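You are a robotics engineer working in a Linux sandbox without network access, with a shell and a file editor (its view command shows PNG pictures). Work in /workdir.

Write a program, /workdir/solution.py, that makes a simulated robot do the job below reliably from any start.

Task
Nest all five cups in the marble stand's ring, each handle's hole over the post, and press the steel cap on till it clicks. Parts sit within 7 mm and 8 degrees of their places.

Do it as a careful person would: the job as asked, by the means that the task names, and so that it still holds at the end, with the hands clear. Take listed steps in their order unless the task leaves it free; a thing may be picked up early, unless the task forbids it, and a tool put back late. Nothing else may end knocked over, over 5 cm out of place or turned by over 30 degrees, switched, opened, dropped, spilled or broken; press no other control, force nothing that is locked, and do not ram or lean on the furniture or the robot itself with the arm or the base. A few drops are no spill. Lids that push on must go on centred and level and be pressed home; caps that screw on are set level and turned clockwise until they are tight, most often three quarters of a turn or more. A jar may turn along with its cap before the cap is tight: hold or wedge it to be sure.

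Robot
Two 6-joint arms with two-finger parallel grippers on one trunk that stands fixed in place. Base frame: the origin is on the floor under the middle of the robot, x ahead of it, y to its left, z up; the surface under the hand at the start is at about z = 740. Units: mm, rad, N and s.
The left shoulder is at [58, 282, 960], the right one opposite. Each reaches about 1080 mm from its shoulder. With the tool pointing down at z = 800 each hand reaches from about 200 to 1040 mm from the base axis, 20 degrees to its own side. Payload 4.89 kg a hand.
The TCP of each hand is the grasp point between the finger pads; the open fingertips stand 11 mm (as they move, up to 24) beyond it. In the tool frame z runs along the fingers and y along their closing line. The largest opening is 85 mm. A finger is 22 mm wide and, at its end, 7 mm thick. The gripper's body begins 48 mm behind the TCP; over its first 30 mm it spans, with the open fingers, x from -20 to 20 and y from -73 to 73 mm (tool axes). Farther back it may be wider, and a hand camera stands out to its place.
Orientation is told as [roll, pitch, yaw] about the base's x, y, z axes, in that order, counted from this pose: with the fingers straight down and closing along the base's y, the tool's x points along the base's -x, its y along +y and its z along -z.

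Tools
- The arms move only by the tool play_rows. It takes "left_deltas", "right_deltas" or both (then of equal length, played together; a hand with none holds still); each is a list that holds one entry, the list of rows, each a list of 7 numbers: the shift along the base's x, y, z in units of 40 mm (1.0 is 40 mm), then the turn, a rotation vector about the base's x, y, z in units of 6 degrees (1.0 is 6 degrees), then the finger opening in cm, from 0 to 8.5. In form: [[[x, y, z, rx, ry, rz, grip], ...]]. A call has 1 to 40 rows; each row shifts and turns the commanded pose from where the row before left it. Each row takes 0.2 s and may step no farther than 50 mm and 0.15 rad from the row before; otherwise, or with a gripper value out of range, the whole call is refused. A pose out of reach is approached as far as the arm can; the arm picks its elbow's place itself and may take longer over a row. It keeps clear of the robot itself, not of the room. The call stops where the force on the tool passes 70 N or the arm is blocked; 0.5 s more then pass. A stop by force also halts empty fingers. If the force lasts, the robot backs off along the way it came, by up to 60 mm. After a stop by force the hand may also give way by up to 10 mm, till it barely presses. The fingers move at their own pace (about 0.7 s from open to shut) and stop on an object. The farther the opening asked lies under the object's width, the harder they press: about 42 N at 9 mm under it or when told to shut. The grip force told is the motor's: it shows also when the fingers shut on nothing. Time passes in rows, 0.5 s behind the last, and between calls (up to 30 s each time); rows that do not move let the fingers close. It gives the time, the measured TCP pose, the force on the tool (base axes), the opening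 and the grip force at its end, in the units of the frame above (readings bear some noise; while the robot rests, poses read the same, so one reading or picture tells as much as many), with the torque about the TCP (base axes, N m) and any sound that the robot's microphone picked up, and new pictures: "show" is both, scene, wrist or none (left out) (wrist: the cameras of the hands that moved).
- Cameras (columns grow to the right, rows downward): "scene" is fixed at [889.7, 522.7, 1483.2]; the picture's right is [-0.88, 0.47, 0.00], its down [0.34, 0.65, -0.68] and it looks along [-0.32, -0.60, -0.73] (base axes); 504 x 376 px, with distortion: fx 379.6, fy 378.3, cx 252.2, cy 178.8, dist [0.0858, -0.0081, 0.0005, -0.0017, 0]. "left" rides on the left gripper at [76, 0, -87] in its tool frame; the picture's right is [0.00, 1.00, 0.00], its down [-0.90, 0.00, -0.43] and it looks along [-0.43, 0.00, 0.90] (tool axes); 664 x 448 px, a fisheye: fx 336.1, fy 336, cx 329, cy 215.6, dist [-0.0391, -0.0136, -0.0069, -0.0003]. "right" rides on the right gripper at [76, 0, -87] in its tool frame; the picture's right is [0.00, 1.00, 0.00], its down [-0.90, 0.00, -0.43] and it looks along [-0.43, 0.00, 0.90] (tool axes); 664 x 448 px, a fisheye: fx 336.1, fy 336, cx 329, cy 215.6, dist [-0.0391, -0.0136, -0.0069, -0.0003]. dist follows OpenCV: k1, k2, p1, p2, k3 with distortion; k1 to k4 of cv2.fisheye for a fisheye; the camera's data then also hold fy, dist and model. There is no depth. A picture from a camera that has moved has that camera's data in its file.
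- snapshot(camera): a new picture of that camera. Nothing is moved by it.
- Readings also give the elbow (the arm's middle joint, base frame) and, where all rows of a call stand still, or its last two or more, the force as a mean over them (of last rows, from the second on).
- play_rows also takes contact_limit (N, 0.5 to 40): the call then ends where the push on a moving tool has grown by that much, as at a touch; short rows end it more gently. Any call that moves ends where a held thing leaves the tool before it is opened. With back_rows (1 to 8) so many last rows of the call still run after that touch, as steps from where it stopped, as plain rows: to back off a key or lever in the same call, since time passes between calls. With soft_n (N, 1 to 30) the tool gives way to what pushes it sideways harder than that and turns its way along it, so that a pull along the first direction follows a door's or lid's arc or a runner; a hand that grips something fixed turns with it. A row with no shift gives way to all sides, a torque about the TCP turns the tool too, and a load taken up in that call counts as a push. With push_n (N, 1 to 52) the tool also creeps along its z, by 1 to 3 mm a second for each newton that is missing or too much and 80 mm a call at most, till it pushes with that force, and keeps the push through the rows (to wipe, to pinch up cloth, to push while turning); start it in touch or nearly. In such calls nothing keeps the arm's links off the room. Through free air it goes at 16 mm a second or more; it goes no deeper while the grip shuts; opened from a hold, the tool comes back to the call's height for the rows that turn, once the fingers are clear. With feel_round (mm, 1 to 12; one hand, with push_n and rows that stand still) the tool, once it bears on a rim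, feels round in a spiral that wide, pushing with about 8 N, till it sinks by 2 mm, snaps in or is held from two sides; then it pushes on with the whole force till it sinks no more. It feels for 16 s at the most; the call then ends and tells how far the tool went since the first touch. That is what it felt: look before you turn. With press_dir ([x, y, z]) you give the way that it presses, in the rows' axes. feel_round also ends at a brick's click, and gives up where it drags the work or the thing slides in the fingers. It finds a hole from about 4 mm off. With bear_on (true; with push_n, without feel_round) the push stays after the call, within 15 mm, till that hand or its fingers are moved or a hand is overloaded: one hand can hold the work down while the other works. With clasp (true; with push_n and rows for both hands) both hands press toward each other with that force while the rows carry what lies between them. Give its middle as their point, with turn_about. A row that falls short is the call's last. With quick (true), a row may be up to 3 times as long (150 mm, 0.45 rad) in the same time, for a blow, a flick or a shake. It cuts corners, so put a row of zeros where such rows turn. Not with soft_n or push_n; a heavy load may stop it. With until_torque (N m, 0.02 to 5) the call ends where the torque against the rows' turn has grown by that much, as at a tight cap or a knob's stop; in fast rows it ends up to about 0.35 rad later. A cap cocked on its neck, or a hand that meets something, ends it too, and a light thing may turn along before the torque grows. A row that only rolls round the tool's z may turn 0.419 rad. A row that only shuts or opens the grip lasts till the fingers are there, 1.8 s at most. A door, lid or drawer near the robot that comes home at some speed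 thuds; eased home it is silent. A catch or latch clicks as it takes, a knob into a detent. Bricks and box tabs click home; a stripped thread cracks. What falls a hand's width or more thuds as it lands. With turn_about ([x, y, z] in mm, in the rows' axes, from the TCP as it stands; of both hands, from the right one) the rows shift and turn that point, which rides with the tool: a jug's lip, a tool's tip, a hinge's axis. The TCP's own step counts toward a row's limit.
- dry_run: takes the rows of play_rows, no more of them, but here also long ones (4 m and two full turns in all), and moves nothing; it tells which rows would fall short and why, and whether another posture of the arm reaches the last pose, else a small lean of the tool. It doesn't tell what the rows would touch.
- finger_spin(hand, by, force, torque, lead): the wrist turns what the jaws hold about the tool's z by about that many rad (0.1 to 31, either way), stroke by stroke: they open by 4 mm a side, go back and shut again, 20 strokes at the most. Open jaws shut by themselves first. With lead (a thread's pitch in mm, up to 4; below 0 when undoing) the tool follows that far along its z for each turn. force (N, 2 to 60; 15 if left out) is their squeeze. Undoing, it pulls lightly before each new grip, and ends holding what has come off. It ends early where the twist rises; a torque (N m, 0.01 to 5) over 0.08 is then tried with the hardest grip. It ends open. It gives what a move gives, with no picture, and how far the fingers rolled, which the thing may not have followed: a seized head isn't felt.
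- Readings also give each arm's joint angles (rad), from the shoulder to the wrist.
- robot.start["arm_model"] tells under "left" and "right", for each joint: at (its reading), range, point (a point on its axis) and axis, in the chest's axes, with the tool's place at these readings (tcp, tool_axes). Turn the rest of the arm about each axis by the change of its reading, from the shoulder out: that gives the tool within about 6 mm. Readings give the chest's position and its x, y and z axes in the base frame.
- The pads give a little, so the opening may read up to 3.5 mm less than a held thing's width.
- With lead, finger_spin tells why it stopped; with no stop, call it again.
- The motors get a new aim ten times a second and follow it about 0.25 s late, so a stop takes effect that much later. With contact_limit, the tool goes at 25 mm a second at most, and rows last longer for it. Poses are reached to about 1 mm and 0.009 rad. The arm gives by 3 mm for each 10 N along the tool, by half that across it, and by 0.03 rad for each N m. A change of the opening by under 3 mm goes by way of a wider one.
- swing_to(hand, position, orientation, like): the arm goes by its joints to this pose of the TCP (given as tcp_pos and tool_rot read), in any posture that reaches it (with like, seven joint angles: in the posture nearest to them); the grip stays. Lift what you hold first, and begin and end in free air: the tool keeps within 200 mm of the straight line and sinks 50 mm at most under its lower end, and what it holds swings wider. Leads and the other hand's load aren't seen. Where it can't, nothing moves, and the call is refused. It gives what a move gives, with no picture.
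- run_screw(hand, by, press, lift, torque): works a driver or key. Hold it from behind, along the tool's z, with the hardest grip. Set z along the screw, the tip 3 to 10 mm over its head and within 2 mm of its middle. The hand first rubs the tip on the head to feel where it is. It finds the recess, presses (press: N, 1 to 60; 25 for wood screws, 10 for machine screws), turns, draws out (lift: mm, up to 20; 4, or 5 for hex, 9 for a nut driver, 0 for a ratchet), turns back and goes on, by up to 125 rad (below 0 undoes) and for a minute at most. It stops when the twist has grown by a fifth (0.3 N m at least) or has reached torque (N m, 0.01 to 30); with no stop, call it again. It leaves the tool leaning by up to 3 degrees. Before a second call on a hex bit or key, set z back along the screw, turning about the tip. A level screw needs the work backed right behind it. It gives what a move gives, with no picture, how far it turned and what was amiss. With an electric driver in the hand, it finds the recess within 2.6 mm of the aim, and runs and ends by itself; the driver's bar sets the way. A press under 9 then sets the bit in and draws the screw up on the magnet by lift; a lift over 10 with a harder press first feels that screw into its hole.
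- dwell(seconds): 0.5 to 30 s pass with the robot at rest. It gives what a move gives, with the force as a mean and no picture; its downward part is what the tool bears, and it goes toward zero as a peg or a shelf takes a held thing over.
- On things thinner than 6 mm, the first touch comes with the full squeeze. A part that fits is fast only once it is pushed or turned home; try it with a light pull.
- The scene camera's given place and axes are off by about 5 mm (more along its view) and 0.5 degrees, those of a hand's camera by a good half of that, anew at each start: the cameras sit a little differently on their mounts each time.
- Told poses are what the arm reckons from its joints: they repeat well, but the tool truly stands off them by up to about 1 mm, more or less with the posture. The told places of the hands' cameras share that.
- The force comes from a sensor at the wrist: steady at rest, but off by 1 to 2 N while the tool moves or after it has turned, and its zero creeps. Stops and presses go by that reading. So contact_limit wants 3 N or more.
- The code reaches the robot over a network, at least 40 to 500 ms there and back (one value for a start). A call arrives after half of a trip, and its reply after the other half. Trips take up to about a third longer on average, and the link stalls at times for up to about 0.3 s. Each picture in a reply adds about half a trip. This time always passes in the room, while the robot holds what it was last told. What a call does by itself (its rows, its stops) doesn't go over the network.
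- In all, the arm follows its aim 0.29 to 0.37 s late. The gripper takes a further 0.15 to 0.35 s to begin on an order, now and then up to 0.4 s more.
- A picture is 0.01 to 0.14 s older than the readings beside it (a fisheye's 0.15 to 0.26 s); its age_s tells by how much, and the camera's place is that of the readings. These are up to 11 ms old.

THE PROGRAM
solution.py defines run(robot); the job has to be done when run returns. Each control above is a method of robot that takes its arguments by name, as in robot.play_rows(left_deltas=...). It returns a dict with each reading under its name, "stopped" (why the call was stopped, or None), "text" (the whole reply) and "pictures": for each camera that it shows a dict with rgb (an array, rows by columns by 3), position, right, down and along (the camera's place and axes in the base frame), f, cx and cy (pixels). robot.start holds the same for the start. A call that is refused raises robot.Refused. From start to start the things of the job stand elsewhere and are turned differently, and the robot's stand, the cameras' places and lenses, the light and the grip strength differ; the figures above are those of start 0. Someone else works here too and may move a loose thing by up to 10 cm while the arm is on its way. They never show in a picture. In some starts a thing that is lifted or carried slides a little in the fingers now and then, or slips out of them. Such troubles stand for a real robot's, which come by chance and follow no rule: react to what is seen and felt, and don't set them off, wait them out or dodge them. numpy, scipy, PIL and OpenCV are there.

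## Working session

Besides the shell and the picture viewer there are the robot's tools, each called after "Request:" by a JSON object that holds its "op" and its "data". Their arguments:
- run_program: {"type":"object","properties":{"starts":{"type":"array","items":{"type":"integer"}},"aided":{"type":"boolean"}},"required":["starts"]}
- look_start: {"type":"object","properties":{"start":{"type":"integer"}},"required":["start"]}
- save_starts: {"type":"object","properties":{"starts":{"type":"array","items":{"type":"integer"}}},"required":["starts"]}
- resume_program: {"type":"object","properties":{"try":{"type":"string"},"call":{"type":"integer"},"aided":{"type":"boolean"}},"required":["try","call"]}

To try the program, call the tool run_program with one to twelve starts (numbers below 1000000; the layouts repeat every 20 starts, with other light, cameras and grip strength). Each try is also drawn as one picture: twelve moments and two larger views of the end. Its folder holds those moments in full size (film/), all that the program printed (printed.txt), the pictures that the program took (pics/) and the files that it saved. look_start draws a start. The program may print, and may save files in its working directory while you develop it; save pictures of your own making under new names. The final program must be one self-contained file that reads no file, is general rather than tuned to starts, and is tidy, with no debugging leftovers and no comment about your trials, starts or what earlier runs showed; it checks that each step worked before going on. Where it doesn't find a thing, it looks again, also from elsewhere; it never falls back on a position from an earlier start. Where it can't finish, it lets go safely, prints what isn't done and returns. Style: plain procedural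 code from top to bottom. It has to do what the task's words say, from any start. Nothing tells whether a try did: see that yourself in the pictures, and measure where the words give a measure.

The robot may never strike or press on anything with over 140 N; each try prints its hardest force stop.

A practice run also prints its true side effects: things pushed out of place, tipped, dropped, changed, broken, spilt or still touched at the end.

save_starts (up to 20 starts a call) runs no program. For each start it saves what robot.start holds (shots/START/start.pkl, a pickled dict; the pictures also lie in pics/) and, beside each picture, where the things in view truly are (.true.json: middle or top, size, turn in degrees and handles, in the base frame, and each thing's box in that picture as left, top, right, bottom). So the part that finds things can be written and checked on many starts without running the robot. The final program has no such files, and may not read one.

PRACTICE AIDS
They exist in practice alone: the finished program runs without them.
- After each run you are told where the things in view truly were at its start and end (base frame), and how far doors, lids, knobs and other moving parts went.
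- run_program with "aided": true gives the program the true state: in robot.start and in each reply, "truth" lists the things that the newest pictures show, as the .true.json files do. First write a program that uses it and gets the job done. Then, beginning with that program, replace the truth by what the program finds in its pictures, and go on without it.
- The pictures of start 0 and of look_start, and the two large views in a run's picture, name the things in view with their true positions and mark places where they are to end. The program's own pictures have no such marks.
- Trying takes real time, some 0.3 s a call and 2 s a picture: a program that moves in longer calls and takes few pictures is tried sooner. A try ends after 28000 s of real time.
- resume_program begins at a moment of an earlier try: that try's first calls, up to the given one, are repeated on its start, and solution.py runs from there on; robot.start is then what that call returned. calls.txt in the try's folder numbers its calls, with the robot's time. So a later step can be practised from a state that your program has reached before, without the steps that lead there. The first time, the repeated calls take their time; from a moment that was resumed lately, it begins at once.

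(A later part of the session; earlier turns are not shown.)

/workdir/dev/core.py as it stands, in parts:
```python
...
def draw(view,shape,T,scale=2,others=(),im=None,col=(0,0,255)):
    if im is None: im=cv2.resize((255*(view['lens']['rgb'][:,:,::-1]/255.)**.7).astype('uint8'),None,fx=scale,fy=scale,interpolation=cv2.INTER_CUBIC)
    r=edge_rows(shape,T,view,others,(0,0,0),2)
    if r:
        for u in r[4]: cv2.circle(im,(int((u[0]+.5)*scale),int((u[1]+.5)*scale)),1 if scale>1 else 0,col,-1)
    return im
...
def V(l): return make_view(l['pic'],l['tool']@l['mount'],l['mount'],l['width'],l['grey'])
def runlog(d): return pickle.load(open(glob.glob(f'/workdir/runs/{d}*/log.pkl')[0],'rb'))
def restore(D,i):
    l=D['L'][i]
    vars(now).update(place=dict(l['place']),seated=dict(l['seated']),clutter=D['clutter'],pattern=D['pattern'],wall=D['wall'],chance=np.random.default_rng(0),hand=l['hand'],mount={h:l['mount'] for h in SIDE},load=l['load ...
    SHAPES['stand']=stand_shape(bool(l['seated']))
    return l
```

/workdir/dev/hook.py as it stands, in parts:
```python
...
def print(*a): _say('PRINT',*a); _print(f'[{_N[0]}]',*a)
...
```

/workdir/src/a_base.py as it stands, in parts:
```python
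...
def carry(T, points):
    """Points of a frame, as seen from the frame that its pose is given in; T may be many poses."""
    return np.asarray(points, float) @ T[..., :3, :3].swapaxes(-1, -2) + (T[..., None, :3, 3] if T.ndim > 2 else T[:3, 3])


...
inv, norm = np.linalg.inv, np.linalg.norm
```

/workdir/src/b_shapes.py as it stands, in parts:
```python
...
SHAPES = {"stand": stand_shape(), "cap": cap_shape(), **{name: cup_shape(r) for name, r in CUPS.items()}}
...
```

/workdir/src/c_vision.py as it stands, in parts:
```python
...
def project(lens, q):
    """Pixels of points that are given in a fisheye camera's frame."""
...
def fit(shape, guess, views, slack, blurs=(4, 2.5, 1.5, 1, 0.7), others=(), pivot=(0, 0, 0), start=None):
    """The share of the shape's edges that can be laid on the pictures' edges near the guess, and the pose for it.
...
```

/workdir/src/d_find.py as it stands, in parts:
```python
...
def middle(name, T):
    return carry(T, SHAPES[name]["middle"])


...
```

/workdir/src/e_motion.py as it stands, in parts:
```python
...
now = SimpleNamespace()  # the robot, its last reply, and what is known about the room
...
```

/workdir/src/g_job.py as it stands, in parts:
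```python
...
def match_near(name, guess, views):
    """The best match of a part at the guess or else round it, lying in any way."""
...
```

```bash
cd /workdir; cat src/d_find.py dev/hook.py dev/core.py; cat build.sh
```

```text
# ---------------------------------------------------------------- finding things

def resting(name, T, level=TABLE + 2):
    """The pose moved up or down till the part's lowest point is at that level."""
    return pose((level - carry(T, SHAPES[name]["edges"][:, 0])[:, 2].min()) * Z) @ T


def lies(name):
    """The ways that a part can lie on the table, with its middle over the origin."""
    turns = [pose()]
    if name == "cap":
        turns += [pose(turn=1.35 * Y), pose(turn=np.pi * Y)]
    elif name in CUPS:
        droop = pose(turn=np.arcsin((CUPS[name] - 10) / HOLE_X) * Y)
        turns += [pose(turn=np.arctan2(43, 96 - CUPS[name]) * Y), droop @ pose(turn=np.pi / 2 * X),
                  droop @ pose(turn=-np.pi / 2 * X), pose(turn=np.pi * X)]
    return [resting(name, T @ pose(-SHAPES[name]["middle"])) for T in turns]


def middle(name, T):
    return carry(T, SHAPES[name]["middle"])


def apart(name, A, B):
    """How far (mm) a part's points lie from each other in two poses; the cap is the same all round."""
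    points = np.array([(0, 0, 0), (0, 0, -CAP_HEIGHT)] if name == "cap" else [(0, 0, 0), (0, 0, -40), (HOLE_X, 0, 0)])
    return norm(points @ (A - B)[..., :3, :3].swapaxes(-1, -2) + (A - B)[..., None, :3, 3], axis=-1).max(-1)


def best_few(name, poses, scores, count, gap):
    """The best poses that lie farther than gap from each other."""
    poses, kept = poses[np.argsort(-scores)[:100 * count]], []
    while len(poses) and len(kept) < count:
        kept.append(poses[0])
        poses = poses[apart(name, poses, poses[0]) > gap]
    return np.array(kept)


def jiggle(name, poses, count, size):
    """Poses scattered round each of the poses by about size (mm)."""
    steps = np.random.default_rng(0).normal(size=(count, 6)) * size * (np.arange(count) > 0)[:, None]
    steps *= {"stand": (1, 1, 0, 0, 0, 0.015), "cap": (1, 1, 0.5, 0.04, 0.04, 0.05)}.get(name, (1, 1, 0.5, 0.02, 0.02, 0.02))
    moved = np.repeat(poses[:, None], count, 1)
    moved[..., :3, :3] = Rotation.from_rotvec(steps[:, 3:]).as_matrix() @ moved[..., :3, :3]
    moved[..., :3, 3] += steps[:, :3] + (poses[:, None] - moved)[..., :3, :3] @ SHAPES[name]["middle"]
    return moved


def likely_places(name, views, box, spacing, level):
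    """Places in the box (x from, x to, y from, y to) where the views show the part's colour, with edges close by."""
    places = np.dstack(np.meshgrid(np.arange(*box[:2], spacing), np.arange(*box[2:], spacing), [level]))
    total = count = 0
    for view in views:
        q = carry(inv(view["eye"]), places)
        paint = colour_map(view, name)
        if name in ("white", "cap", "stand"):
            paint = paint * ramp(blur(norm(view["grain"], axis=2), 6), 0.08, 0.2)
        pixels = project(view["lens"], q)
        weight = sample(view["open"], pixels) * (norm(q, axis=2) < SIGHT)
        total, count = total + weight * sample(blur(paint, 2), pixels), count + weight
    share = (total / (count + 0.01)).ravel()
    return places.reshape(-1, 3)[share > 0.4] * [1, 1, 0]


def judge(name, guess, views, others=()):
    """Fit the part from a guess; gives its score (0 to 1) and pose."""
    shape = SHAPES[name]
    slack = (8, 8, 2, 0.01, 0.01, 0.1) if name == "stand" else (5, 5, 5, 0.15, 0.15, 0.15)
    score, T = fit(shape, guess, views, slack, others=others, pivot=shape["middle"])
    painted = spots = 0
    for view in views:
        q = carry(inv(view["eye"]) @ T, shape["skin"])
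        pixels = project(view["lens"], q)[None]
        clear = sample(view["open"], pixels) * (norm(q, axis=1) < SIGHT)
        for other, at in others:
            clear = clear * ~hidden(other, carry(inv(at) @ T, shape["skin"]), carry(inv(at), view["eye"][:3, 3]))
        painted, spots = painted + (clear * sample(colour_map(view, name), pixels)).sum(), spots + clear.sum()
    return score * ramp(painted / (spots + 1), 0.1, 0.7), T


def search(name, views, box, others=()):
    """Scores and poses of the best matches of a part in the box, the best first."""
    shape = SHAPES[name]
    size = 2.0 if name == "cap" else 4.0
    turns = [pose(turn=a * Z) @ T for T in lies(name)
             for a in np.linspace(0, 2 * np.pi, 36 if name != "cap" else 1 if abs(T[2, 2]) > 0.9 else 12, endpoint=False)]
    places = likely_places(name, views, box, 2.2 * size, TABLE + 20)
    if not len(places):
        return []
    poses = np.tile(turns, (len(places), 1, 1))
    poses[:, :3, 3] += np.repeat(places, len(turns), 0)
    poses = best_few(name, poses, rate(shape, poses, views, size, name, 2 if name == "cap" else 6), 60, 3 * size)
    for scale, count in ((0.7, 30), (0.4, 16), (0.25, 8)):
        tried = jiggle(name, poses, 80, scale * size * 1.2)
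        scores = rate(shape, tried.reshape(-1, 4, 4), views, max(0.8, scale * size), name, 2).reshape(len(poses), -1)
        poses = best_few(name, tried[np.arange(len(poses)), scores.argmax(1)], scores.max(1), count, 3 * size)
    near = lambda T: [v for v in views if norm(v["eye"][:3, 3] - T[:3, 3]) < SIGHT]
    return sorted((judge(name, T, near(T), others) for T in poses), key=lambda found: -found[0])


# ======== development logging
import pickle as _pk, time as _tm, traceback as _tb
_NAMES={'marble cup stand':'stand','steel end cap':'cap',**{c+' nesting cup':c for c in CUPS}}
_L=[]; _LOG=[]; _TR={}; _N=[0]
def _say(*a):
    _LOG.append(f"[{_N[0]} t{now.reply['time']:.0f}] "+' '.join(str(x) for x in a))
def _true(t):
    nm=_NAMES[t['name']]; a=np.radians(t['yaw']); T=pose(t['centre'],a*Z)
    if nm=='stand': T=T@pose((-28,0,0)); T[2,3]=t['foot_top_z'][0]+18
    elif nm=='cap': T[2,3]+=12
    else: T=T@pose((-(96-CUPS[nm])/2,0,23))
    return T
def _p(T): return f"{np.round(T[:3,3],1).tolist()} h{np.degrees(heading(T)):.1f} t{np.degrees(tilt(T)):.1f}"
def _err(nm,T):
    t=_TR.get(nm)
    if not t: return ''
    c=carry(T,(0,0,-12) if nm=='cap' else (28,0,29.5) if nm=='stand' else ((96-CUPS[nm])/2,0,-23))
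    return f"ERR {np.round(c-t['centre'],1).tolist()} truth h{t['yaw']} t{t['tilt']}"
class _Proxy:
    def __init__(s,r): s.r=r; s.start=r.start; s.Refused=r.Refused
    def __getattr__(s,k):
        def f(**kw):
            r=getattr(s.r,k)(**kw); _N[0]+=1
            for t in r.get('truth') or []:
                if t['name'] in _NAMES: _TR[_NAMES[t['name']]]=t
            h='left' if 'left_deltas' in kw else 'right'
            extra=[l for l in r['text'].split('chest axes')[-1].splitlines()[1:]]
            if r['stopped'] or extra or 'push_n' in kw:
                _say('   call',h,r[h+'_tcp_pos'],'F',r[h+'_ft_force'],'w',r[h+'_gripper_width'],{a:b for a,b in kw.items() if 'deltas' not in a},[e[:150 if 'push_n' in kw else 70] for e in extra])
            return r
        return f
def _wrap(name,after=None,before=None):
    g=globals(); f=g[name]
    def w(*a,**k):
        if before: before(*a,**k)
        t=_tm.process_time(); r=f(*a,**k)
        if after: after(r,_tm.process_time()-t,*a,**k)
        return r
    g[name]=w
def _dev(v,dt,hand,pic,tool,op):
    _L.append(dict(n=_N[0],hand=hand,pic=pic,tool=tool,width=op,mount=now.mount[hand],grey=now.grey[hand],truth=dict(_TR),place=dict(now.place),seated=dict(now.seated),load=now.load and dict(vars(now.load))))
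    v['id']=len(_L)-1
_wrap('develop',_dev)
_FIT=[0]
_wrap('fit',lambda r,dt,*a,**k:_FIT.append(round(float(r[0]),2)))
_wrap('sightings',lambda r,dt,n,*a:_say('sight',n,len(r),r and _p(r[0]),r and _err(n,r[0]),f'{dt:.0f}s'))
_wrap('match_near',lambda r,dt,n,g,vs:_say('match',n,[v['id'] for v in vs],f'{r[0]:.2f}',_p(r[1]),_err(n,r[1]),f'{dt:.0f}s'))
_wrap('follow',lambda r,dt,n,vs,*a:_say(' follow',n,[v['id'] for v in vs],r,_FIT[-2:] if r else _FIT[-1],_p(now.place[n]),_err(n,now.place[n])))
_wrap('check_hold',lambda r,dt,v:_say(' hold',v['id'],_FIT[-4:],'inhand',np.round(now.load.pose[:3,3],1).tolist(),np.round(np.degrees(rotvec(now.load.pose@HAND_DOWN)),1).tolist(),_err(now.load.name,r),'rel',np.round(carry(inv(seat(now.load.name))@r,-24*Z if now.load.name=='cap' else HOLE_X*X),1).tolist()))
_wrap('misfit',lambda r,dt,n,T:_say(' misfit',n,np.round(r,1)))
_wrap('plan',lambda r,dt,n:_say('PLAN',n,r.hand,'size',r.size,'seats',r.seats,f'cost {r.cost:.1f} lean {180-np.degrees(tilt(r.at@r.grasp)):.0f}/{180-np.degrees(tilt(r.target@r.grasp)):.0f}','target',_p(r.target),f'{dt:.1f}s'))
_wrap('settle',lambda r,dt,h,T:norm(tool_pose(h)[:2,3]-T[:2,3])>.5 and _say('  settle off',np.round(tool_pose(h)[:3,3]-T[:3,3],1)))
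for _n in ('set_down','nest','put_cap_on','press_cap','survey'): _wrap(_n,None,lambda *a,_n=_n:_say(_n.upper()))
_print=print
def print(*a): _say('PRINT',*a); _print(f'[{_N[0]}]',*a)
_run=run
def run(robot):
    _L.clear(); _LOG.clear(); _TR.clear(); _N[0]=0
    try: _run(_Proxy(robot))
    except Exception: _LOG.append(_tb.format_exc()); _print(_tb.format_exc()[-600:])
    open('log.txt','w').write('\n'.join(_LOG)+'\n')
    _pk.dump(dict(L=_L,clutter=now.clutter,pattern=getattr(now,'pattern',None),wall=now.wall),open('log.pkl','wb'))
import sys,pickle,glob,json,time
for _f in sorted(glob.glob('/workdir/src/*.py')): exec(open(_f).read())
np.set_printoptions(suppress=True,precision=2,linewidth=170)
def draw(view,shape,T,scale=2,others=(),im=None,col=(0,0,255)):
    if im is None: im=cv2.resize((255*(view['lens']['rgb'][:,:,::-1]/255.)**.7).astype('uint8'),None,fx=scale,fy=scale,interpolation=cv2.INTER_CUBIC)
    r=edge_rows(shape,T,view,others,(0,0,0),2)
    if r:
        for u in r[4]: cv2.circle(im,(int((u[0]+.5)*scale),int((u[1]+.5)*scale)),1 if scale>1 else 0,col,-1)
    return im
NAMES={'marble cup stand':'stand','steel end cap':'cap',**{c+' nesting cup':c for c in CUPS}}
def true_pose(t):
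    nm=NAMES[t['name']]; a=np.radians(t['yaw']); T=pose(t['centre'],a*Z)
    if nm=='stand': T=T@pose((-28,0,0)); T[2,3]=t['foot_top_z'][0]+18
    elif nm=='cap': T[2,3]+=12
    else: T=T@pose((-(96-CUPS[nm])/2,0,23))
    return T
def load(f):
    L=pickle.load(open(f,'rb')); M={}
    for h in SIDE: M[h]=calibrate([l['pic'] for l in L if l['hand']==h and l.get('width',85)>84][:3])
    truth={}; grey={h:grey_of([l['pic'] for l in L if l['hand']==h][:3] or [L[0]['pic']]) for h in SIDE}
    for l in L:
        tool=np.eye(4); tool[:3,3]=l['pose'][0]; tool[:3,:3]=l['pose'][1]; l['tool']=tool
        l['view']=make_view(l['pic'],tool@M[l['hand']],M[l['hand']],l.get('width',85),grey[l['hand']])
        for t in l['truth'] or []:
            if t['name'] in NAMES: truth.setdefault(NAMES[t['name']],t)
    return L,truth,M
def V(l): return make_view(l['pic'],l['tool']@l['mount'],l['mount'],l['width'],l['grey'])
def runlog(d): return pickle.load(open(glob.glob(f'/workdir/runs/{d}*/log.pkl')[0],'rb'))
def restore(D,i):
    l=D['L'][i]
    vars(now).update(place=dict(l['place']),seated=dict(l['seated']),clutter=D['clutter'],pattern=D['pattern'],wall=D['wall'],chance=np.random.default_rng(0),hand=l['hand'],mount={h:l['mount'] for h in SIDE},load=l['load'] and SimpleNamespace(**l['load']))
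    SHAPES['stand']=stand_shape(bool(l['seated']))
    return l
#!/bin/bash
cd /workdir
cat src/*.py > solution.py
[ "$1" = dev ] && cat dev/hook.py >> solution.py
python -m py_compile solution.py && wc -l solution.py; rm -rf __pycache__
```

```bash
cd /workdir/runs; for s in 66 71; do echo == $s; grep -n "cap\|SURVEY" 013_start$s/log.txt | cut -c1-190 | head -40; done
```

```text
== 66
1:[4 t9] SURVEY
3:[24 t49] sight cap 3 [437.0, -301.8, 766.5] h-9.3 t1.1 ERR [-1.9, 0.0, 2.5] truth h90.0 t0 5s
92:[225 t563] match cap [58, 59, 60] 0.46 [439.1, -302.1, 763.3] h-9.4 t2.2 ERR [-0.2, -0.5, -0.7] truth h90.0 t0 2s
93:[225 t563] SURVEY
94:[245 t606] sight cap 2 [441.1, -303.2, 740.8] h178.7 t167.2 ERR [-0.5, -0.7, 0.5] truth h90.0 t0 6s
95:[257 t647] match cap [67, 68, 69] 0.45 [438.8, -302.0, 762.8] h-4.1 t1.7 ERR [0.0, -0.3, -1.2] truth h90.0 t0 3s
96:[266 t673] match cap [70, 71, 72] 0.38 [438.7, -302.9, 763.0] h-6.5 t2.1 ERR [0.0, -0.6, -1.0] truth h90.0 t0 2s
97:[266 t673] SURVEY
98:[286 t714] sight cap 3 [436.3, -304.6, 767.4] h0.5 t3.8 ERR [-2.5, -1.8, 3.4] truth h90.0 t0 11s
99:[298 t760] match cap [79, 80, 81] 0.43 [438.8, -302.0, 763.0] h-8.2 t1.6 ERR [-0.0, -0.3, -1.0] truth h90.0 t0 3s
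100:[307 t785] match cap [82, 83, 84] 0.42 [438.8, -302.2, 763.0] h-1.9 t1.4 ERR [0.1, -0.2, -1.0] truth h90.0 t0 1s
101:[316 t809] match cap [85, 86, 87] 0.41 [438.8, -302.3, 763.3] h9.2 t1.2 ERR [-0.1, -0.5, -0.7] truth h90.0 t0 1s
102:[316 t809] SURVEY
103:[336 t854] sight cap 2 [441.1, -308.6, 760.4] h-6.6 t23.5 ERR [0.5, -2.1, -2.6] truth h90.0 t0 5s
104:[348 t894] match cap [94, 95, 96] 0.49 [438.9, -302.2, 763.4] h-3.6 t1.3 ERR [-0.0, -0.5, -0.6] truth h90.0 t0 1s
105:[357 t918] match cap [97, 98, 99] 0.39 [438.8, -302.1, 762.8] h0.6 t1.1 ERR [0.1, -0.1, -1.2] truth h90.0 t0 1s
106:[357 t918] PRINT the cap is nowhere to be seen
107:[359 t926] PRINT Not done: cap
== 71
1:[4 t10] SURVEY
3:[24 t46] sight cap 2 [621.8, 205.9, 763.8] h3.5 t1.6 ERR [-1.5, -0.2, -0.2] truth h-73.0 t0 6s
108:[264 t627] match cap [68, 69, 70] 0.49 [622.8, 205.8, 763.2] h3.1 t1.1 ERR [-0.0, -0.0, -0.8] truth h-73.0 t0 1s
109:[264 t627] SURVEY
110:[284 t666] sight cap 2 [622.3, 205.8, 762.4] h2.7 t1.1 ERR [-0.8, -0.0, -1.6] truth h-73.0 t0 9s
111:[296 t710] match cap [77, 78, 79] 0.48 [622.7, 205.8, 763.3] h-6.5 t1.3 ERR [-0.0, -0.1, -0.7] truth h-73.0 t0 2s
112:[306 t736] match cap [80, 81, 82] 0.49 [622.9, 205.9, 763.3] h6.6 t1.2 ERR [0.0, -0.3, -0.7] truth h-73.0 t0 2s
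113:[306 t736] SURVEY
114:[326 t774] sight cap 1 [621.9, 206.5, 764.7] h4.9 t3.4 ERR [-0.8, 1.1, 0.7] truth h-73.0 t0 6s
115:[338 t813] match cap [89, 90, 91] 0.48 [622.9, 205.9, 763.2] h4.7 t0.4 ERR [-0.0, -0.0, -0.8] truth h-73.0 t0 1s
116:[338 t813] SURVEY
117:[358 t853] sight cap 1 [621.7, 205.1, 764.1] h0.2 t1.3 ERR [-1.0, -0.8, 0.1] truth h-73.0 t0 5s
118:[370 t892] match cap [98, 99, 100] 0.48 [622.8, 205.9, 763.0] h0.1 t0.7 ERR [-0.0, -0.1, -1.0] truth h-73.0 t0 1s
119:[370 t892] PRINT the cap is nowhere to be seen
120:[372 t899] PRINT Not done: cap
```

```bash
cd /workdir/runs; for s in 77 65; do echo == $s; grep -n "cap\|SURVEY" 013_start$s/log.txt | cut -c1-190 | head -32; done
```

```text
== 77
1:[4 t10] SURVEY
3:[24 t50] sight cap 2 [450.2, -349.7, 752.7] h-139.8 t78.8 ERR [-1.1, -0.6, -0.7] truth h131.0 t78 5s
28:[70 t186] SURVEY
97:[255 t628] match cap [66, 67, 68] 0.39 [451.7, -349.4, 752.8] h-141.6 t77.8 ERR [0.4, -0.5, -0.7] truth h131.0 t78 2s
98:[255 t628] SURVEY
99:[275 t671] sight cap 4 [462.7, -344.8, 759.4] h5.9 t13.9 ERR [2.4, 2.3, -3.2] truth h131.0 t78 8s
100:[287 t715] match cap [75, 76, 77] 0.40 [451.6, -349.2, 752.8] h-171.6 t78.4 ERR [0.3, -0.3, -0.6] truth h131.0 t78 2s
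101:[296 t740] match cap [78, 79, 80] 0.43 [451.3, -349.3, 753.1] h-167.6 t77.8 ERR [-0.0, -0.4, -0.4] truth h131.0 t78 3s
102:[305 t768] match cap [81, 82, 83] 0.29 [473.3, -111.2, 743.8] h176.1 t177.7 ERR [10.2, 236.3, 4.8] truth h131.0 t78 4s
103:[314 t794] match cap [84, 85, 86] 0.24 [506.8, -142.6, 760.3] h3.9 t13.5 ERR [45.1, 207.8, -2.4] truth h131.0 t78 2s
104:[314 t794] SURVEY
105:[334 t835] sight cap 4 [507.6, -151.0, 760.0] h-95.7 t58.1 ERR [45.9, 207.1, 2.6] truth h131.0 t78 6s
106:[345 t872] match cap [93, 94, 95] 0.25 [471.4, -118.4, 758.8] h-115.7 t60.5 ERR [14.2, 238.2, 1.8] truth h131.0 t78 2s
107:[355 t904] match cap [96, 97, 98] 0.23 [695.2, -644.1, 766.0] h-0.0 t12.4 ERR [231.6, -298.6, 3.3] truth h131.0 t78 3s
108:[365 t938] match cap [99, 100, 101] 0.24 [592.6, -93.6, 755.9] h42.0 t76.4 ERR [123.6, 244.5, 2.1] truth h131.0 t78 2s
109:[377 t972] match cap [102, 103, 104] 0.29 [480.7, -132.2, 766.8] h0.3 t8.8 ERR [16.4, 217.1, 4.0] truth h131.0 t78 2s
110:[377 t972] SURVEY
111:[397 t1014] sight cap 3 [450.9, -348.8, 752.9] h-166.7 t80.3 ERR [-0.2, -0.4, -0.1] truth h131.0 t78 5s
112:[406 t1042] match cap [111, 112, 113] 0.46 [451.6, -349.0, 752.8] h-142.9 t78.2 ERR [0.3, -0.2, -0.7] truth h131.0 t78 1s
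113:[415 t1067] match cap [114, 115, 116] 0.46 [451.4, -349.1, 752.8] h140.5 t78.0 ERR [0.2, -0.4, -0.7] truth h131.0 t78 1s
114:[425 t1094] match cap [117, 118, 119] 0.42 [451.7, -348.9, 752.2] h-138.1 t79.5 ERR [0.5, -0.3, -0.9] truth h131.0 t78 1s
115:[425 t1094] PRINT the cap is nowhere to be seen
116:[427 t1101] PRINT Not done: cap
== 65
1:[4 t10] SURVEY
3:[24 t49] sight cap 1 [528.9, 109.7, 762.7] h7.0 t0.4 ERR [-0.2, -0.3, -1.3] truth h41.0 t0 5s
32:[83 t204] SURVEY
123:[313 t700] match cap [84, 85, 86] 0.47 [528.9, 110.3, 763.3] h-8.1 t1.9 ERR [0.3, 0.2, -0.7] truth h41.0 t0 1s
124:[313 t700] SURVEY
125:[333 t742] sight cap 1 [528.6, 109.6, 762.6] h5.9 t1.3 ERR [-0.2, -0.5, -1.4] truth h41.0 t0 4s
126:[344 t776] match cap [93, 94, 95] 0.49 [529.2, 110.0, 763.2] h-10.9 t0.2 ERR [0.3, -0.0, -0.8] truth h41.0 t0 1s
127:[344 t776] SURVEY
128:[364 t819] sight cap 1 [528.9, 109.4, 761.1] h5.0 t3.7 ERR [0.6, -0.3, -2.9] truth h41.0 t0 6s
129:[375 t855] match cap [102, 103, 104] 0.54 [529.2, 110.1, 763.3] h4.9 t1.1 ERR [0.3, -0.1, -0.7] truth h41.0 t0 2s
130:[375 t855]  misfit cap [382.5 382.9 -86.7]
131:[375 t855] PLAN cap left size 23.2 seats True cost 0.7 lean 21/22 target [901.7, 20.0, 848.3] h-14.4 t0.3 0.2s
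132:[379 t873]  follow cap [102, 103, 104, 105] True [0.63, 0.58] [529.2, 110.1, 763.4] h115.2 t0.8 ERR [0.3, -0.0, -0.6] truth h41.0 t0
133:[381 t878]  follow cap [102, 103, 104, 105, 106] True [0.62, 0.6] [529.3, 110.1, 763.3] h115.1 t0.8 ERR [0.3, -0.0, -0.7] truth h41.0 t0
135:[384 t884] PRINT cap: it slipped out of the fingers
136:[393 t907] match cap [107, 108, 109] 0.47 [533.5, 111.3, 763.3] h114.9 t0.2 ERR [-0.4, -0.7, -0.7] truth h37.0 t0 1s
137:[393 t907] SURVEY
138:[413 t948] sight cap 1 [533.3, 111.4, 763.1] h2.3 t1.4 ERR [-0.8, -0.8, -0.9] truth h37.0 t0 5s
139:[424 t982] match cap [116, 117, 118] 0.53 [533.7, 111.3, 763.3] h-5.3 t0.9 ERR [-0.2, -0.8, -0.7] truth h37.0 t0 1s
140:[424 t982]  misfit cap [378.5 378.8 -86.7]
141:[424 t982] PLAN cap left size 23.2 seats True cost 0.7 lean 22/22 target [901.7, 20.0, 848.3] h-14.4 t0.3 0.2s
142:[428 t1000]  follow cap [116, 117, 118, 119] True [0.64, 0.57] [533.7, 111.3, 763.4] h108.1 t0.3 ERR [-0.3, -0.7, -0.6] truth h37.0 t0
143:[430 t1004]  follow cap [116, 117, 118, 119, 120] True [0.56, 0.57] [533.7, 111.3, 763.4] h108.1 t0.4 ERR [-0.3, -0.8, -0.6] truth h37.0 t0
145:[434 t1011] PRINT cap: it slipped out of the fingers
147:[435 t1012] PRINT cap: stopped in row 1 (left hand): the held thing left the tool; the commanded pose is now the measured one
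148:[444 t1033] match cap [121, 122, 123] 0.48 [533.6, 112.4, 763.1] h109.0 t0.5 ERR [-0.3, -0.6, -0.9] truth h35.0 t0 1s
149:[444 t1033] SURVEY
150:[464 t1074] sight cap 1 [533.0, 112.1, 762.9] h5.7 t2.4 ERR [-0.5, -0.7, -1.1] truth h35.0 t0 4s
151:[475 t1107] match cap [130, 131, 132] 0.53 [533.8, 112.4, 763.1] h5.6 t0.7 ERR [-0.1, -0.7, -0.9] truth h35.0 t0 1s
152:[475 t1107]  misfit cap [378.6 379.  -86.9]
153:[475 t1107] PLAN cap left size 23.2 seats True cost 0.7 lean 22/22 target [901.7, 20.0, 848.3] h-14.4 t0.3 0.2s
154:[479 t1125]  follow cap [130, 131, 132, 133] True [0.63, 0.56] [533.7, 112.5, 763.4] h115.3 t0.4 ERR [-0.3, -0.6, -0.6] truth h35.0 t0
```

```bash
cd /workdir; cat > dev/t30.py <<'E'
exec(open('/workdir/dev/core.py').read())
tiles=[]
for run,ids in (('013_start66',[58,59,60]),('013_start71',[68,69,70]),('013_start77',[66,67,68]),('013_start65',[84,85,86])):
    D=runlog(run); vs=[V(D['L'][i]) for i in ids]; restore(D,ids[0])
    T=now.place['cap']; s,T=match_near('cap',T,vs); print(run,s)
    row=[];row2=[]
    for v in vs:
        u=project(v['lens'],carry(inv(v['eye']),middle('cap',T))); 
        im=cv2.resize((255*(v['lens']['rgb'][:,:,::-1]/255.)**.8).astype('uint8'),None,fx=3,fy=3,interpolation=cv2.INTER_CUBIC)
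        x,y=int(u[0]*3),int(u[1]*3)
        row.append(im[y-130:y+130,x-130:x+130].copy())
        im=draw(v,SHAPES['cap'],T,3,im=im); row2.append(im[y-130:y+130,x-130:x+130])
        print('  ',norm(v['eye'][:3,3]-T[:3,3]).round(),fit(SHAPES['cap'],T,[v],(1,1,1,.01,.01,.01),(1,.7),pivot=SHAPES['cap']['middle'])[0])
    tiles.append(np.hstack(row+row2))
cv2.imwrite('pics/t30.png',np.vstack(tiles))
E
python dev/t30.py
```

```text
013_start66 0.4607693980235423
   187.0 0.43013284262857254
   185.0 0.4387858831859073
   189.0 0.4891299605456911
013_start71 0.4888910085462481
   184.0 0.37994821816806135
   183.0 0.6198088875929856
   185.0 0.48251083779090026
013_start77 0.3913343751085239
   179.0 0.37478623834194524
   186.0 0.3688966137484447
   182.0 0.39743686417145946
013_start65 0.46701017055194455
   184.0 0.3739164089281065
   185.0 0.49463838944280897
   182.0 0.5309105559386759
```

View /workdir/pics/t30.png

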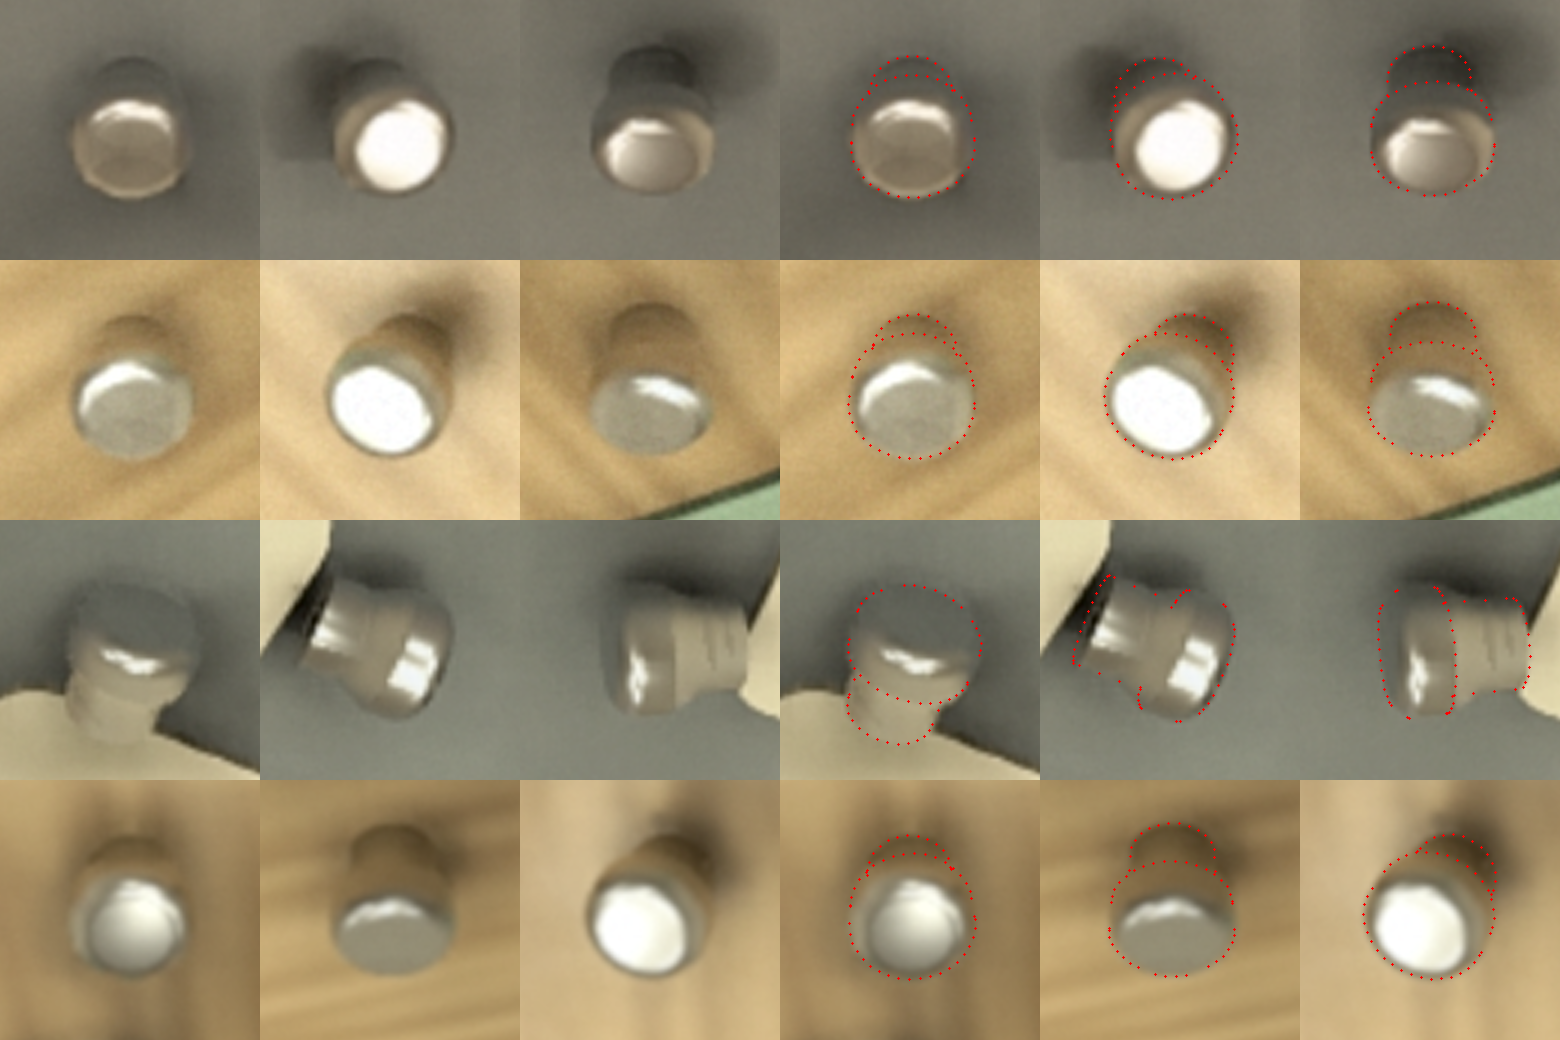

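```bash
cd /workdir/runs; sed -n 155,230p 013_start65/log.txt | cut -c1-200
```

```text
[481 t1130]  follow cap [130, 131, 132, 133, 134] True [0.59, 0.57] [533.8, 112.5, 763.3] h115.3 t0.6 ERR [-0.2, -0.6, -0.7] truth h35.0 t0
[484 t1135] PUT_CAP_ON
[487 t1144]  hold 135 [0.44, 0.23, 0.13, 0.29] inhand [-3.1, -0.1, 9.2] [0.0, 22.4, 0.1] ERR [-0.4, -0.7, -0.7] truth h-95.0 t1 rel [-0.3, 0.1, 35.0]
[487 t1144]  follow stand [135] True [0.46, 0.47] [815.6, 18.9, 758.7] h0.4 t0.3 ERR [-0.3, 0.2, 0.1] truth h1.0 t0
[489 t1147]  hold 136 [0.44, 0.19, 0.44, 0.34] inhand [-3.1, -0.1, 9.3] [0.1, 22.6, 0.1] ERR [-0.3, -0.5, -0.7] truth h-95.0 t0 rel [-0.2, -0.2, -5.0]
[492 t1151]    call left [895.2, 21.5, 854.3] F [-0.2, -0.6, -0.3] w 23.3 {'push_n': 10, 'feel_round': 4, 'press_dir': [0, 0, -1]} ['stopped in row 4 (left hand): it sank and bears again, or is held f
[493 t1160]  hold 137 [0.46, 0.26, 0.22, 0.24] inhand [-3.3, -0.1, 9.4] [0.1, 22.7, 0.1] ERR [0.2, -0.3, -0.9] truth h-93.0 t2 rel [0.7, -0.1, -25.3]
[493 t1160]  misfit cap [ 0.7  0.2 -1.3]
[506 t1191] match cap [138, 139, 140] 0.50 [901.9, 19.7, 847.1] h1.0 t0.6 ERR [-0.3, -0.3, -0.9] truth h-93.0 t0 2s
[506 t1191] SURVEY
[526 t1233] sight cap 4 [557.6, -551.5, 757.1] h28.8 t66.5 ERR [-353.2, -578.1, -83.6] truth h-93.0 t0 4s
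[537 t1265] match cap [147, 148, 149] 0.24 [568.0, -661.9, 751.4] h98.9 t78.0 ERR [-328.8, -692.4, -87.1] truth h-93.0 t0 2s
[546 t1290] match cap [150, 151, 152] 0.33 [580.0, -673.9, 755.7] h-51.6 t80.9 ERR [-322.3, -682.1, -82.2] truth h-93.0 t0 3s
[555 t1316] match cap [153, 154, 155] 0.29 [692.3, -652.4, 758.7] h-174.9 t78.8 ERR [-198.0, -672.4, -79.6] truth h-93.0 t0 2s
[564 t1341] match cap [156, 157, 158] 0.29 [512.9, -695.8, 754.6] h-119.3 t84.2 ERR [-377.2, -715.8, -82.6] truth h-93.0 t0 3s
[573 t1366] match cap [159, 160, 161] 0.27 [522.3, -702.9, 753.2] h-65.9 t78.9 ERR [-380.0, -711.1, -85.1] truth h-93.0 t0 2s
[573 t1366] SURVEY
[593 t1411] sight cap 4 [911.8, -20.0, 756.7] h-110.7 t62.2 ERR [15.9, -31.4, -84.9] truth h-93.0 t0 5s
[604 t1447] match cap [168, 169, 170] 0.21 [916.9, -19.4, 753.6] h-111.4 t59.9 ERR [19.5, -30.1, -88.4] truth h-93.0 t0 2s
[613 t1476] match cap [171, 172, 173] 0.26 [581.0, -580.0, 751.5] h93.6 t84.0 ERR [-320.2, -611.9, -85.8] truth h-93.0 t0 2s
[623 t1505] match cap [174, 175, 176] 0.21 [546.7, -586.7, 754.0] h155.1 t85.1 ERR [-343.3, -606.7, -83.0] truth h-93.0 t0 2s
[633 t1534] match cap [177, 178, 179] 0.30 [696.9, -651.0, 752.8] h-64.0 t76.7 ERR [-204.2, -659.3, -86.0] truth h-93.0 t0 3s
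[633 t1534] SURVEY
[653 t1579] sight cap 1 [523.5, -476.2, 744.5] h-174.3 t169.0 ERR [-376.4, -495.3, -79.7] truth h-93.0 t0 6s
[665 t1621] match cap [186, 187, 188] 0.38 [636.7, -587.0, 765.0] h-1.7 t14.9 ERR [-262.7, -608.6, -82.6] truth h-93.0 t0 2s
[674 t1645] match cap [189, 190, 191] 0.48 [692.7, -730.3, 757.8] h-129.9 t76.5 ERR [-208.4, -738.7, -81.0] truth h-93.0 t0 3s
[683 t1671] match cap [192, 193, 194] 0.29 [573.5, -589.0, 759.6] h-156.0 t76.1 ERR [-316.9, -609.9, -79.2] truth h-93.0 t0 2s
[683 t1671] PRINT the cap is nowhere to be seen
[685 t1682] PRINT Not done: cap
```

```bash
cd /workdir/runs; grep -n -B12 -m2 "did not get there" 013_start63/log.txt | cut -c1-260;  grep -n -B10 -m1 "did not get there" 013_start62/log.txt | cut -c1-260;  grep -n -B6 -m1 "did not get there" 013_start67/log.txt | cut -c1-260; grep -n -B6  "did not get there" 013_start68/log.txt | cut -c1-260;
```

```text
88-[211 t512] PLAN white left size 14.0 seats True cost 0.7 lean 19/22 target [633.1, 45.1, 820.0] h-90.1 t0.2 0.3s
89-[214 t517]  follow white [54, 55, 56] True [0.78, 0.71] [512.1, 277.3, 786.8] h87.5 t33.6 ERR [-0.6, -0.0, 0.0] truth h87.0 t34
90-[216 t522]  follow white [54, 55, 56, 57] True [0.73, 0.69] [512.1, 277.6, 787.1] h87.3 t33.8 ERR [-0.5, 0.1, 0.2] truth h87.0 t34
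91-[219 t527] PRINT white: it slipped out of the fingers
92-[220 t527]    call left [509.0, 331.4, 834.3] F [0.2, -0.3, -0.3] w 0.0 {} ['stopped in row 1 (left hand): the held thing left the tool; the comman']
93-[220 t528] PRINT white: stopped in row 1 (left hand): the held thing left the tool; the commanded pose is now the measured one
94-[226 t541] match white [58, 59] 0.50 [465.8, 277.4, 757.0] h65.8 t92.6 ERR [-0.4, 0.4, -0.6] truth h65.0 t90 2s
95-[226 t541]  misfit white [417.2 286.1 -63.7]
96-[226 t541] PLAN white right size 36.0 seats False cost 10.8 lean 41/52 target [440.0, -80.0, 786.7] h60.0 t0.0 0.3s
97-[231 t557]  follow white [58, 59, 60] True [0.6, 0.59] [466.1, 277.9, 758.2] h65.2 t90.2 ERR [0.2, 0.5, 0.6] truth h65.0 t90
98-[233 t562]  follow white [58, 59, 60, 61] True [0.56, 0.58] [465.9, 278.0, 758.4] h65.1 t90.4 ERR [0.1, 0.5, 0.8] truth h65.0 t90
99-[236 t567] SET_DOWN
100:[238 t569] PRINT white: the arm did not get there
101-[238 t569] SET_DOWN
102:[241 t572] PRINT white: the arm did not get there
25-[67 t166] SURVEY
26-[87 t206] sight black 2 [301.6, -181.6, 784.0] h94.0 t97.1 ERR [-453.8, -214.9, -7.1] truth h-87.0 t0 4s
27-[95 t231] match black [23, 24] 0.31 [170.1, -63.9, 776.6] h-95.7 t100.6 ERR [-585.7, -140.9, -12.5] truth h-87.0 t0 2s
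28-[101 t248] match black [25, 26] 0.27 [162.9, -123.4, 782.1] h-89.2 t88.0 ERR [-590.7, -201.6, -9.8] truth h-87.0 t0 5s
29-[109 t273] match black [27, 28] 0.16 [919.5, 671.8, 787.3] h0.3 t88.9 ERR [210.9, 594.0, -5.7] truth h-87.0 t0 2s
30-[109 t273] SURVEY
31-[129 t312] sight black 3 [302.5, -272.1, 785.5] h94.4 t97.7 ERR [-453.0, -305.2, -5.0] truth h-87.0 t0 4s
32-[135 t334] match black [35, 36] 0.32 [160.9, -172.9, 785.9] h-94.1 t99.9 ERR [-594.5, -251.1, -0.9] truth h-87.0 t0 4s
33-[141 t347] match black [37, 38] 0.24 [104.7, -308.8, 803.6] h-159.0 t42.6 ERR [-628.5, -367.7, -11.2] truth h-87.0 t0 8s
34-[147 t366] match black [39, 40] 0.35 [138.8, -387.6, 806.4] h-176.7 t46.5 ERR [-592.9, -443.0, -8.7] truth h-87.0 t0 5s
35:[149 t375] PRINT black: the arm did not get there
119-[357 t850] match cap [93, 94, 95] 0.36 [430.3, -262.0, 763.0] h7.9 t2.3 ERR [-0.3, -0.3, -1.0] truth h-92.0 t0 2s
120-[357 t850] SURVEY
121-[377 t891] sight cap 4 [711.8, -474.5, 755.5] h68.6 t67.6 ERR [280.6, -223.6, -1.1] truth h-92.0 t0 5s
122-[389 t930] match cap [102, 103, 104] 0.36 [786.0, -579.1, 754.7] h-57.6 t82.3 ERR [343.2, -317.6, 1.1] truth h-92.0 t0 2s
123-[398 t954] match cap [105, 106, 107] 0.42 [668.8, -713.1, 743.4] h163.6 t154.2 ERR [237.2, -456.3, 2.3] truth h-92.0 t0 2s
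124-[407 t979] match cap [108, 109, 110] 0.23 [558.3, -638.1, 758.2] h-5.0 t70.4 ERR [116.1, -377.1, 2.2] truth h-92.0 t0 3s
125:[409 t988] PRINT cap: the arm did not get there
115-[346 t999] match white [86, 87] 0.36 [745.7, -415.8, 764.4] h179.4 t88.7 ERR [-119.0, -528.4, -39.2] truth h168.0 t0 3s
116-[354 t1026] match white [88, 89] 0.15 [280.6, 29.3, 764.4] h-88.2 t74.6 ERR [-566.4, -99.9, -41.1] truth h168.0 t0 2s
117-[360 t1042] match white [90, 91] 0.17 [308.0, 22.2, 762.6] h89.2 t88.9 ERR [-494.5, -29.2, -33.4] truth h168.0 t0 2s
118-[360 t1042] SURVEY
119-[380 t1090] sight white 4 [298.9, 275.4, 754.7] h-90.7 t98.7 ERR [-550.3, 146.7, -45.6] truth h168.0 t0 14s
120-[388 t1127] match white [98, 99] 0.30 [144.4, 306.8, 791.8] h102.0 t11.8 ERR [-693.1, 251.6, -31.8] truth h168.0 t0 1s
121:[390 t1132] PRINT white: the arm did not get there
--
139-[464 t1342]  hold 121 [0.58, 0.57, 0.4, 0.54] inhand [2.7, -0.1, 8.0] [0.3, -16.3, 0.0] ERR [0.5, 0.5, -0.3] truth h-135.0 t0 rel [-0.4, -0.6, -25.6]
140-[464 t1342]  misfit cap [ 0.7  1.1 -1.6]
141-[477 t1376] match cap [122, 123, 124] 0.47 [781.0, 99.0, 846.0] h168.4 t0.9 ERR [-0.0, -0.2, -1.0] truth h-135.0 t0 2s
142-[477 t1376] SURVEY
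143-[497 t1422] sight cap 2 [267.8, -287.4, 763.4] h-3.6 t3.9 ERR [-513.6, -385.7, -83.6] truth h-135.0 t0 4s
144-[506 t1453] match cap [131, 132, 133] 0.17 [352.8, -386.9, 755.9] h145.5 t72.4 ERR [-418.3, -491.7, -82.7] truth h-135.0 t0 1s
145:[511 t1467] PRINT cap: the arm did not get there
--
150-[561 t1611] match cap [147, 148, 149] 0.28 [684.2, -508.7, 754.8] h-162.5 t68.3 ERR [-85.6, -608.2, -84.6] truth h-135.0 t0 2s
151-[570 t1639] match cap [150, 151, 152] 0.32 [636.5, -623.9, 757.0] h-87.2 t68.1 ERR [-144.7, -711.8, -82.5] truth h-135.0 t0 3s
152-[579 t1669] match cap [153, 154, 155] 0.27 [570.7, -518.1, 740.9] h179.2 t172.1 ERR [-209.4, -615.7, -82.2] truth h-135.0 t0 3s
153-[588 t1698] match cap [156, 157, 158] 0.26 [693.3, -526.4, 760.2] h-119.4 t93.6 ERR [-87.7, -637.4, -74.0] truth h-135.0 t0 3s
154-[588 t1698] SURVEY
155-[608 t1748] sight cap 1 [278.0, -427.1, 756.2] h30.6 t83.8 ERR [-514.9, -525.8, -80.1] truth h-135.0 t0 6s
156:[615 t1771] PRINT cap: the arm did not get there
```

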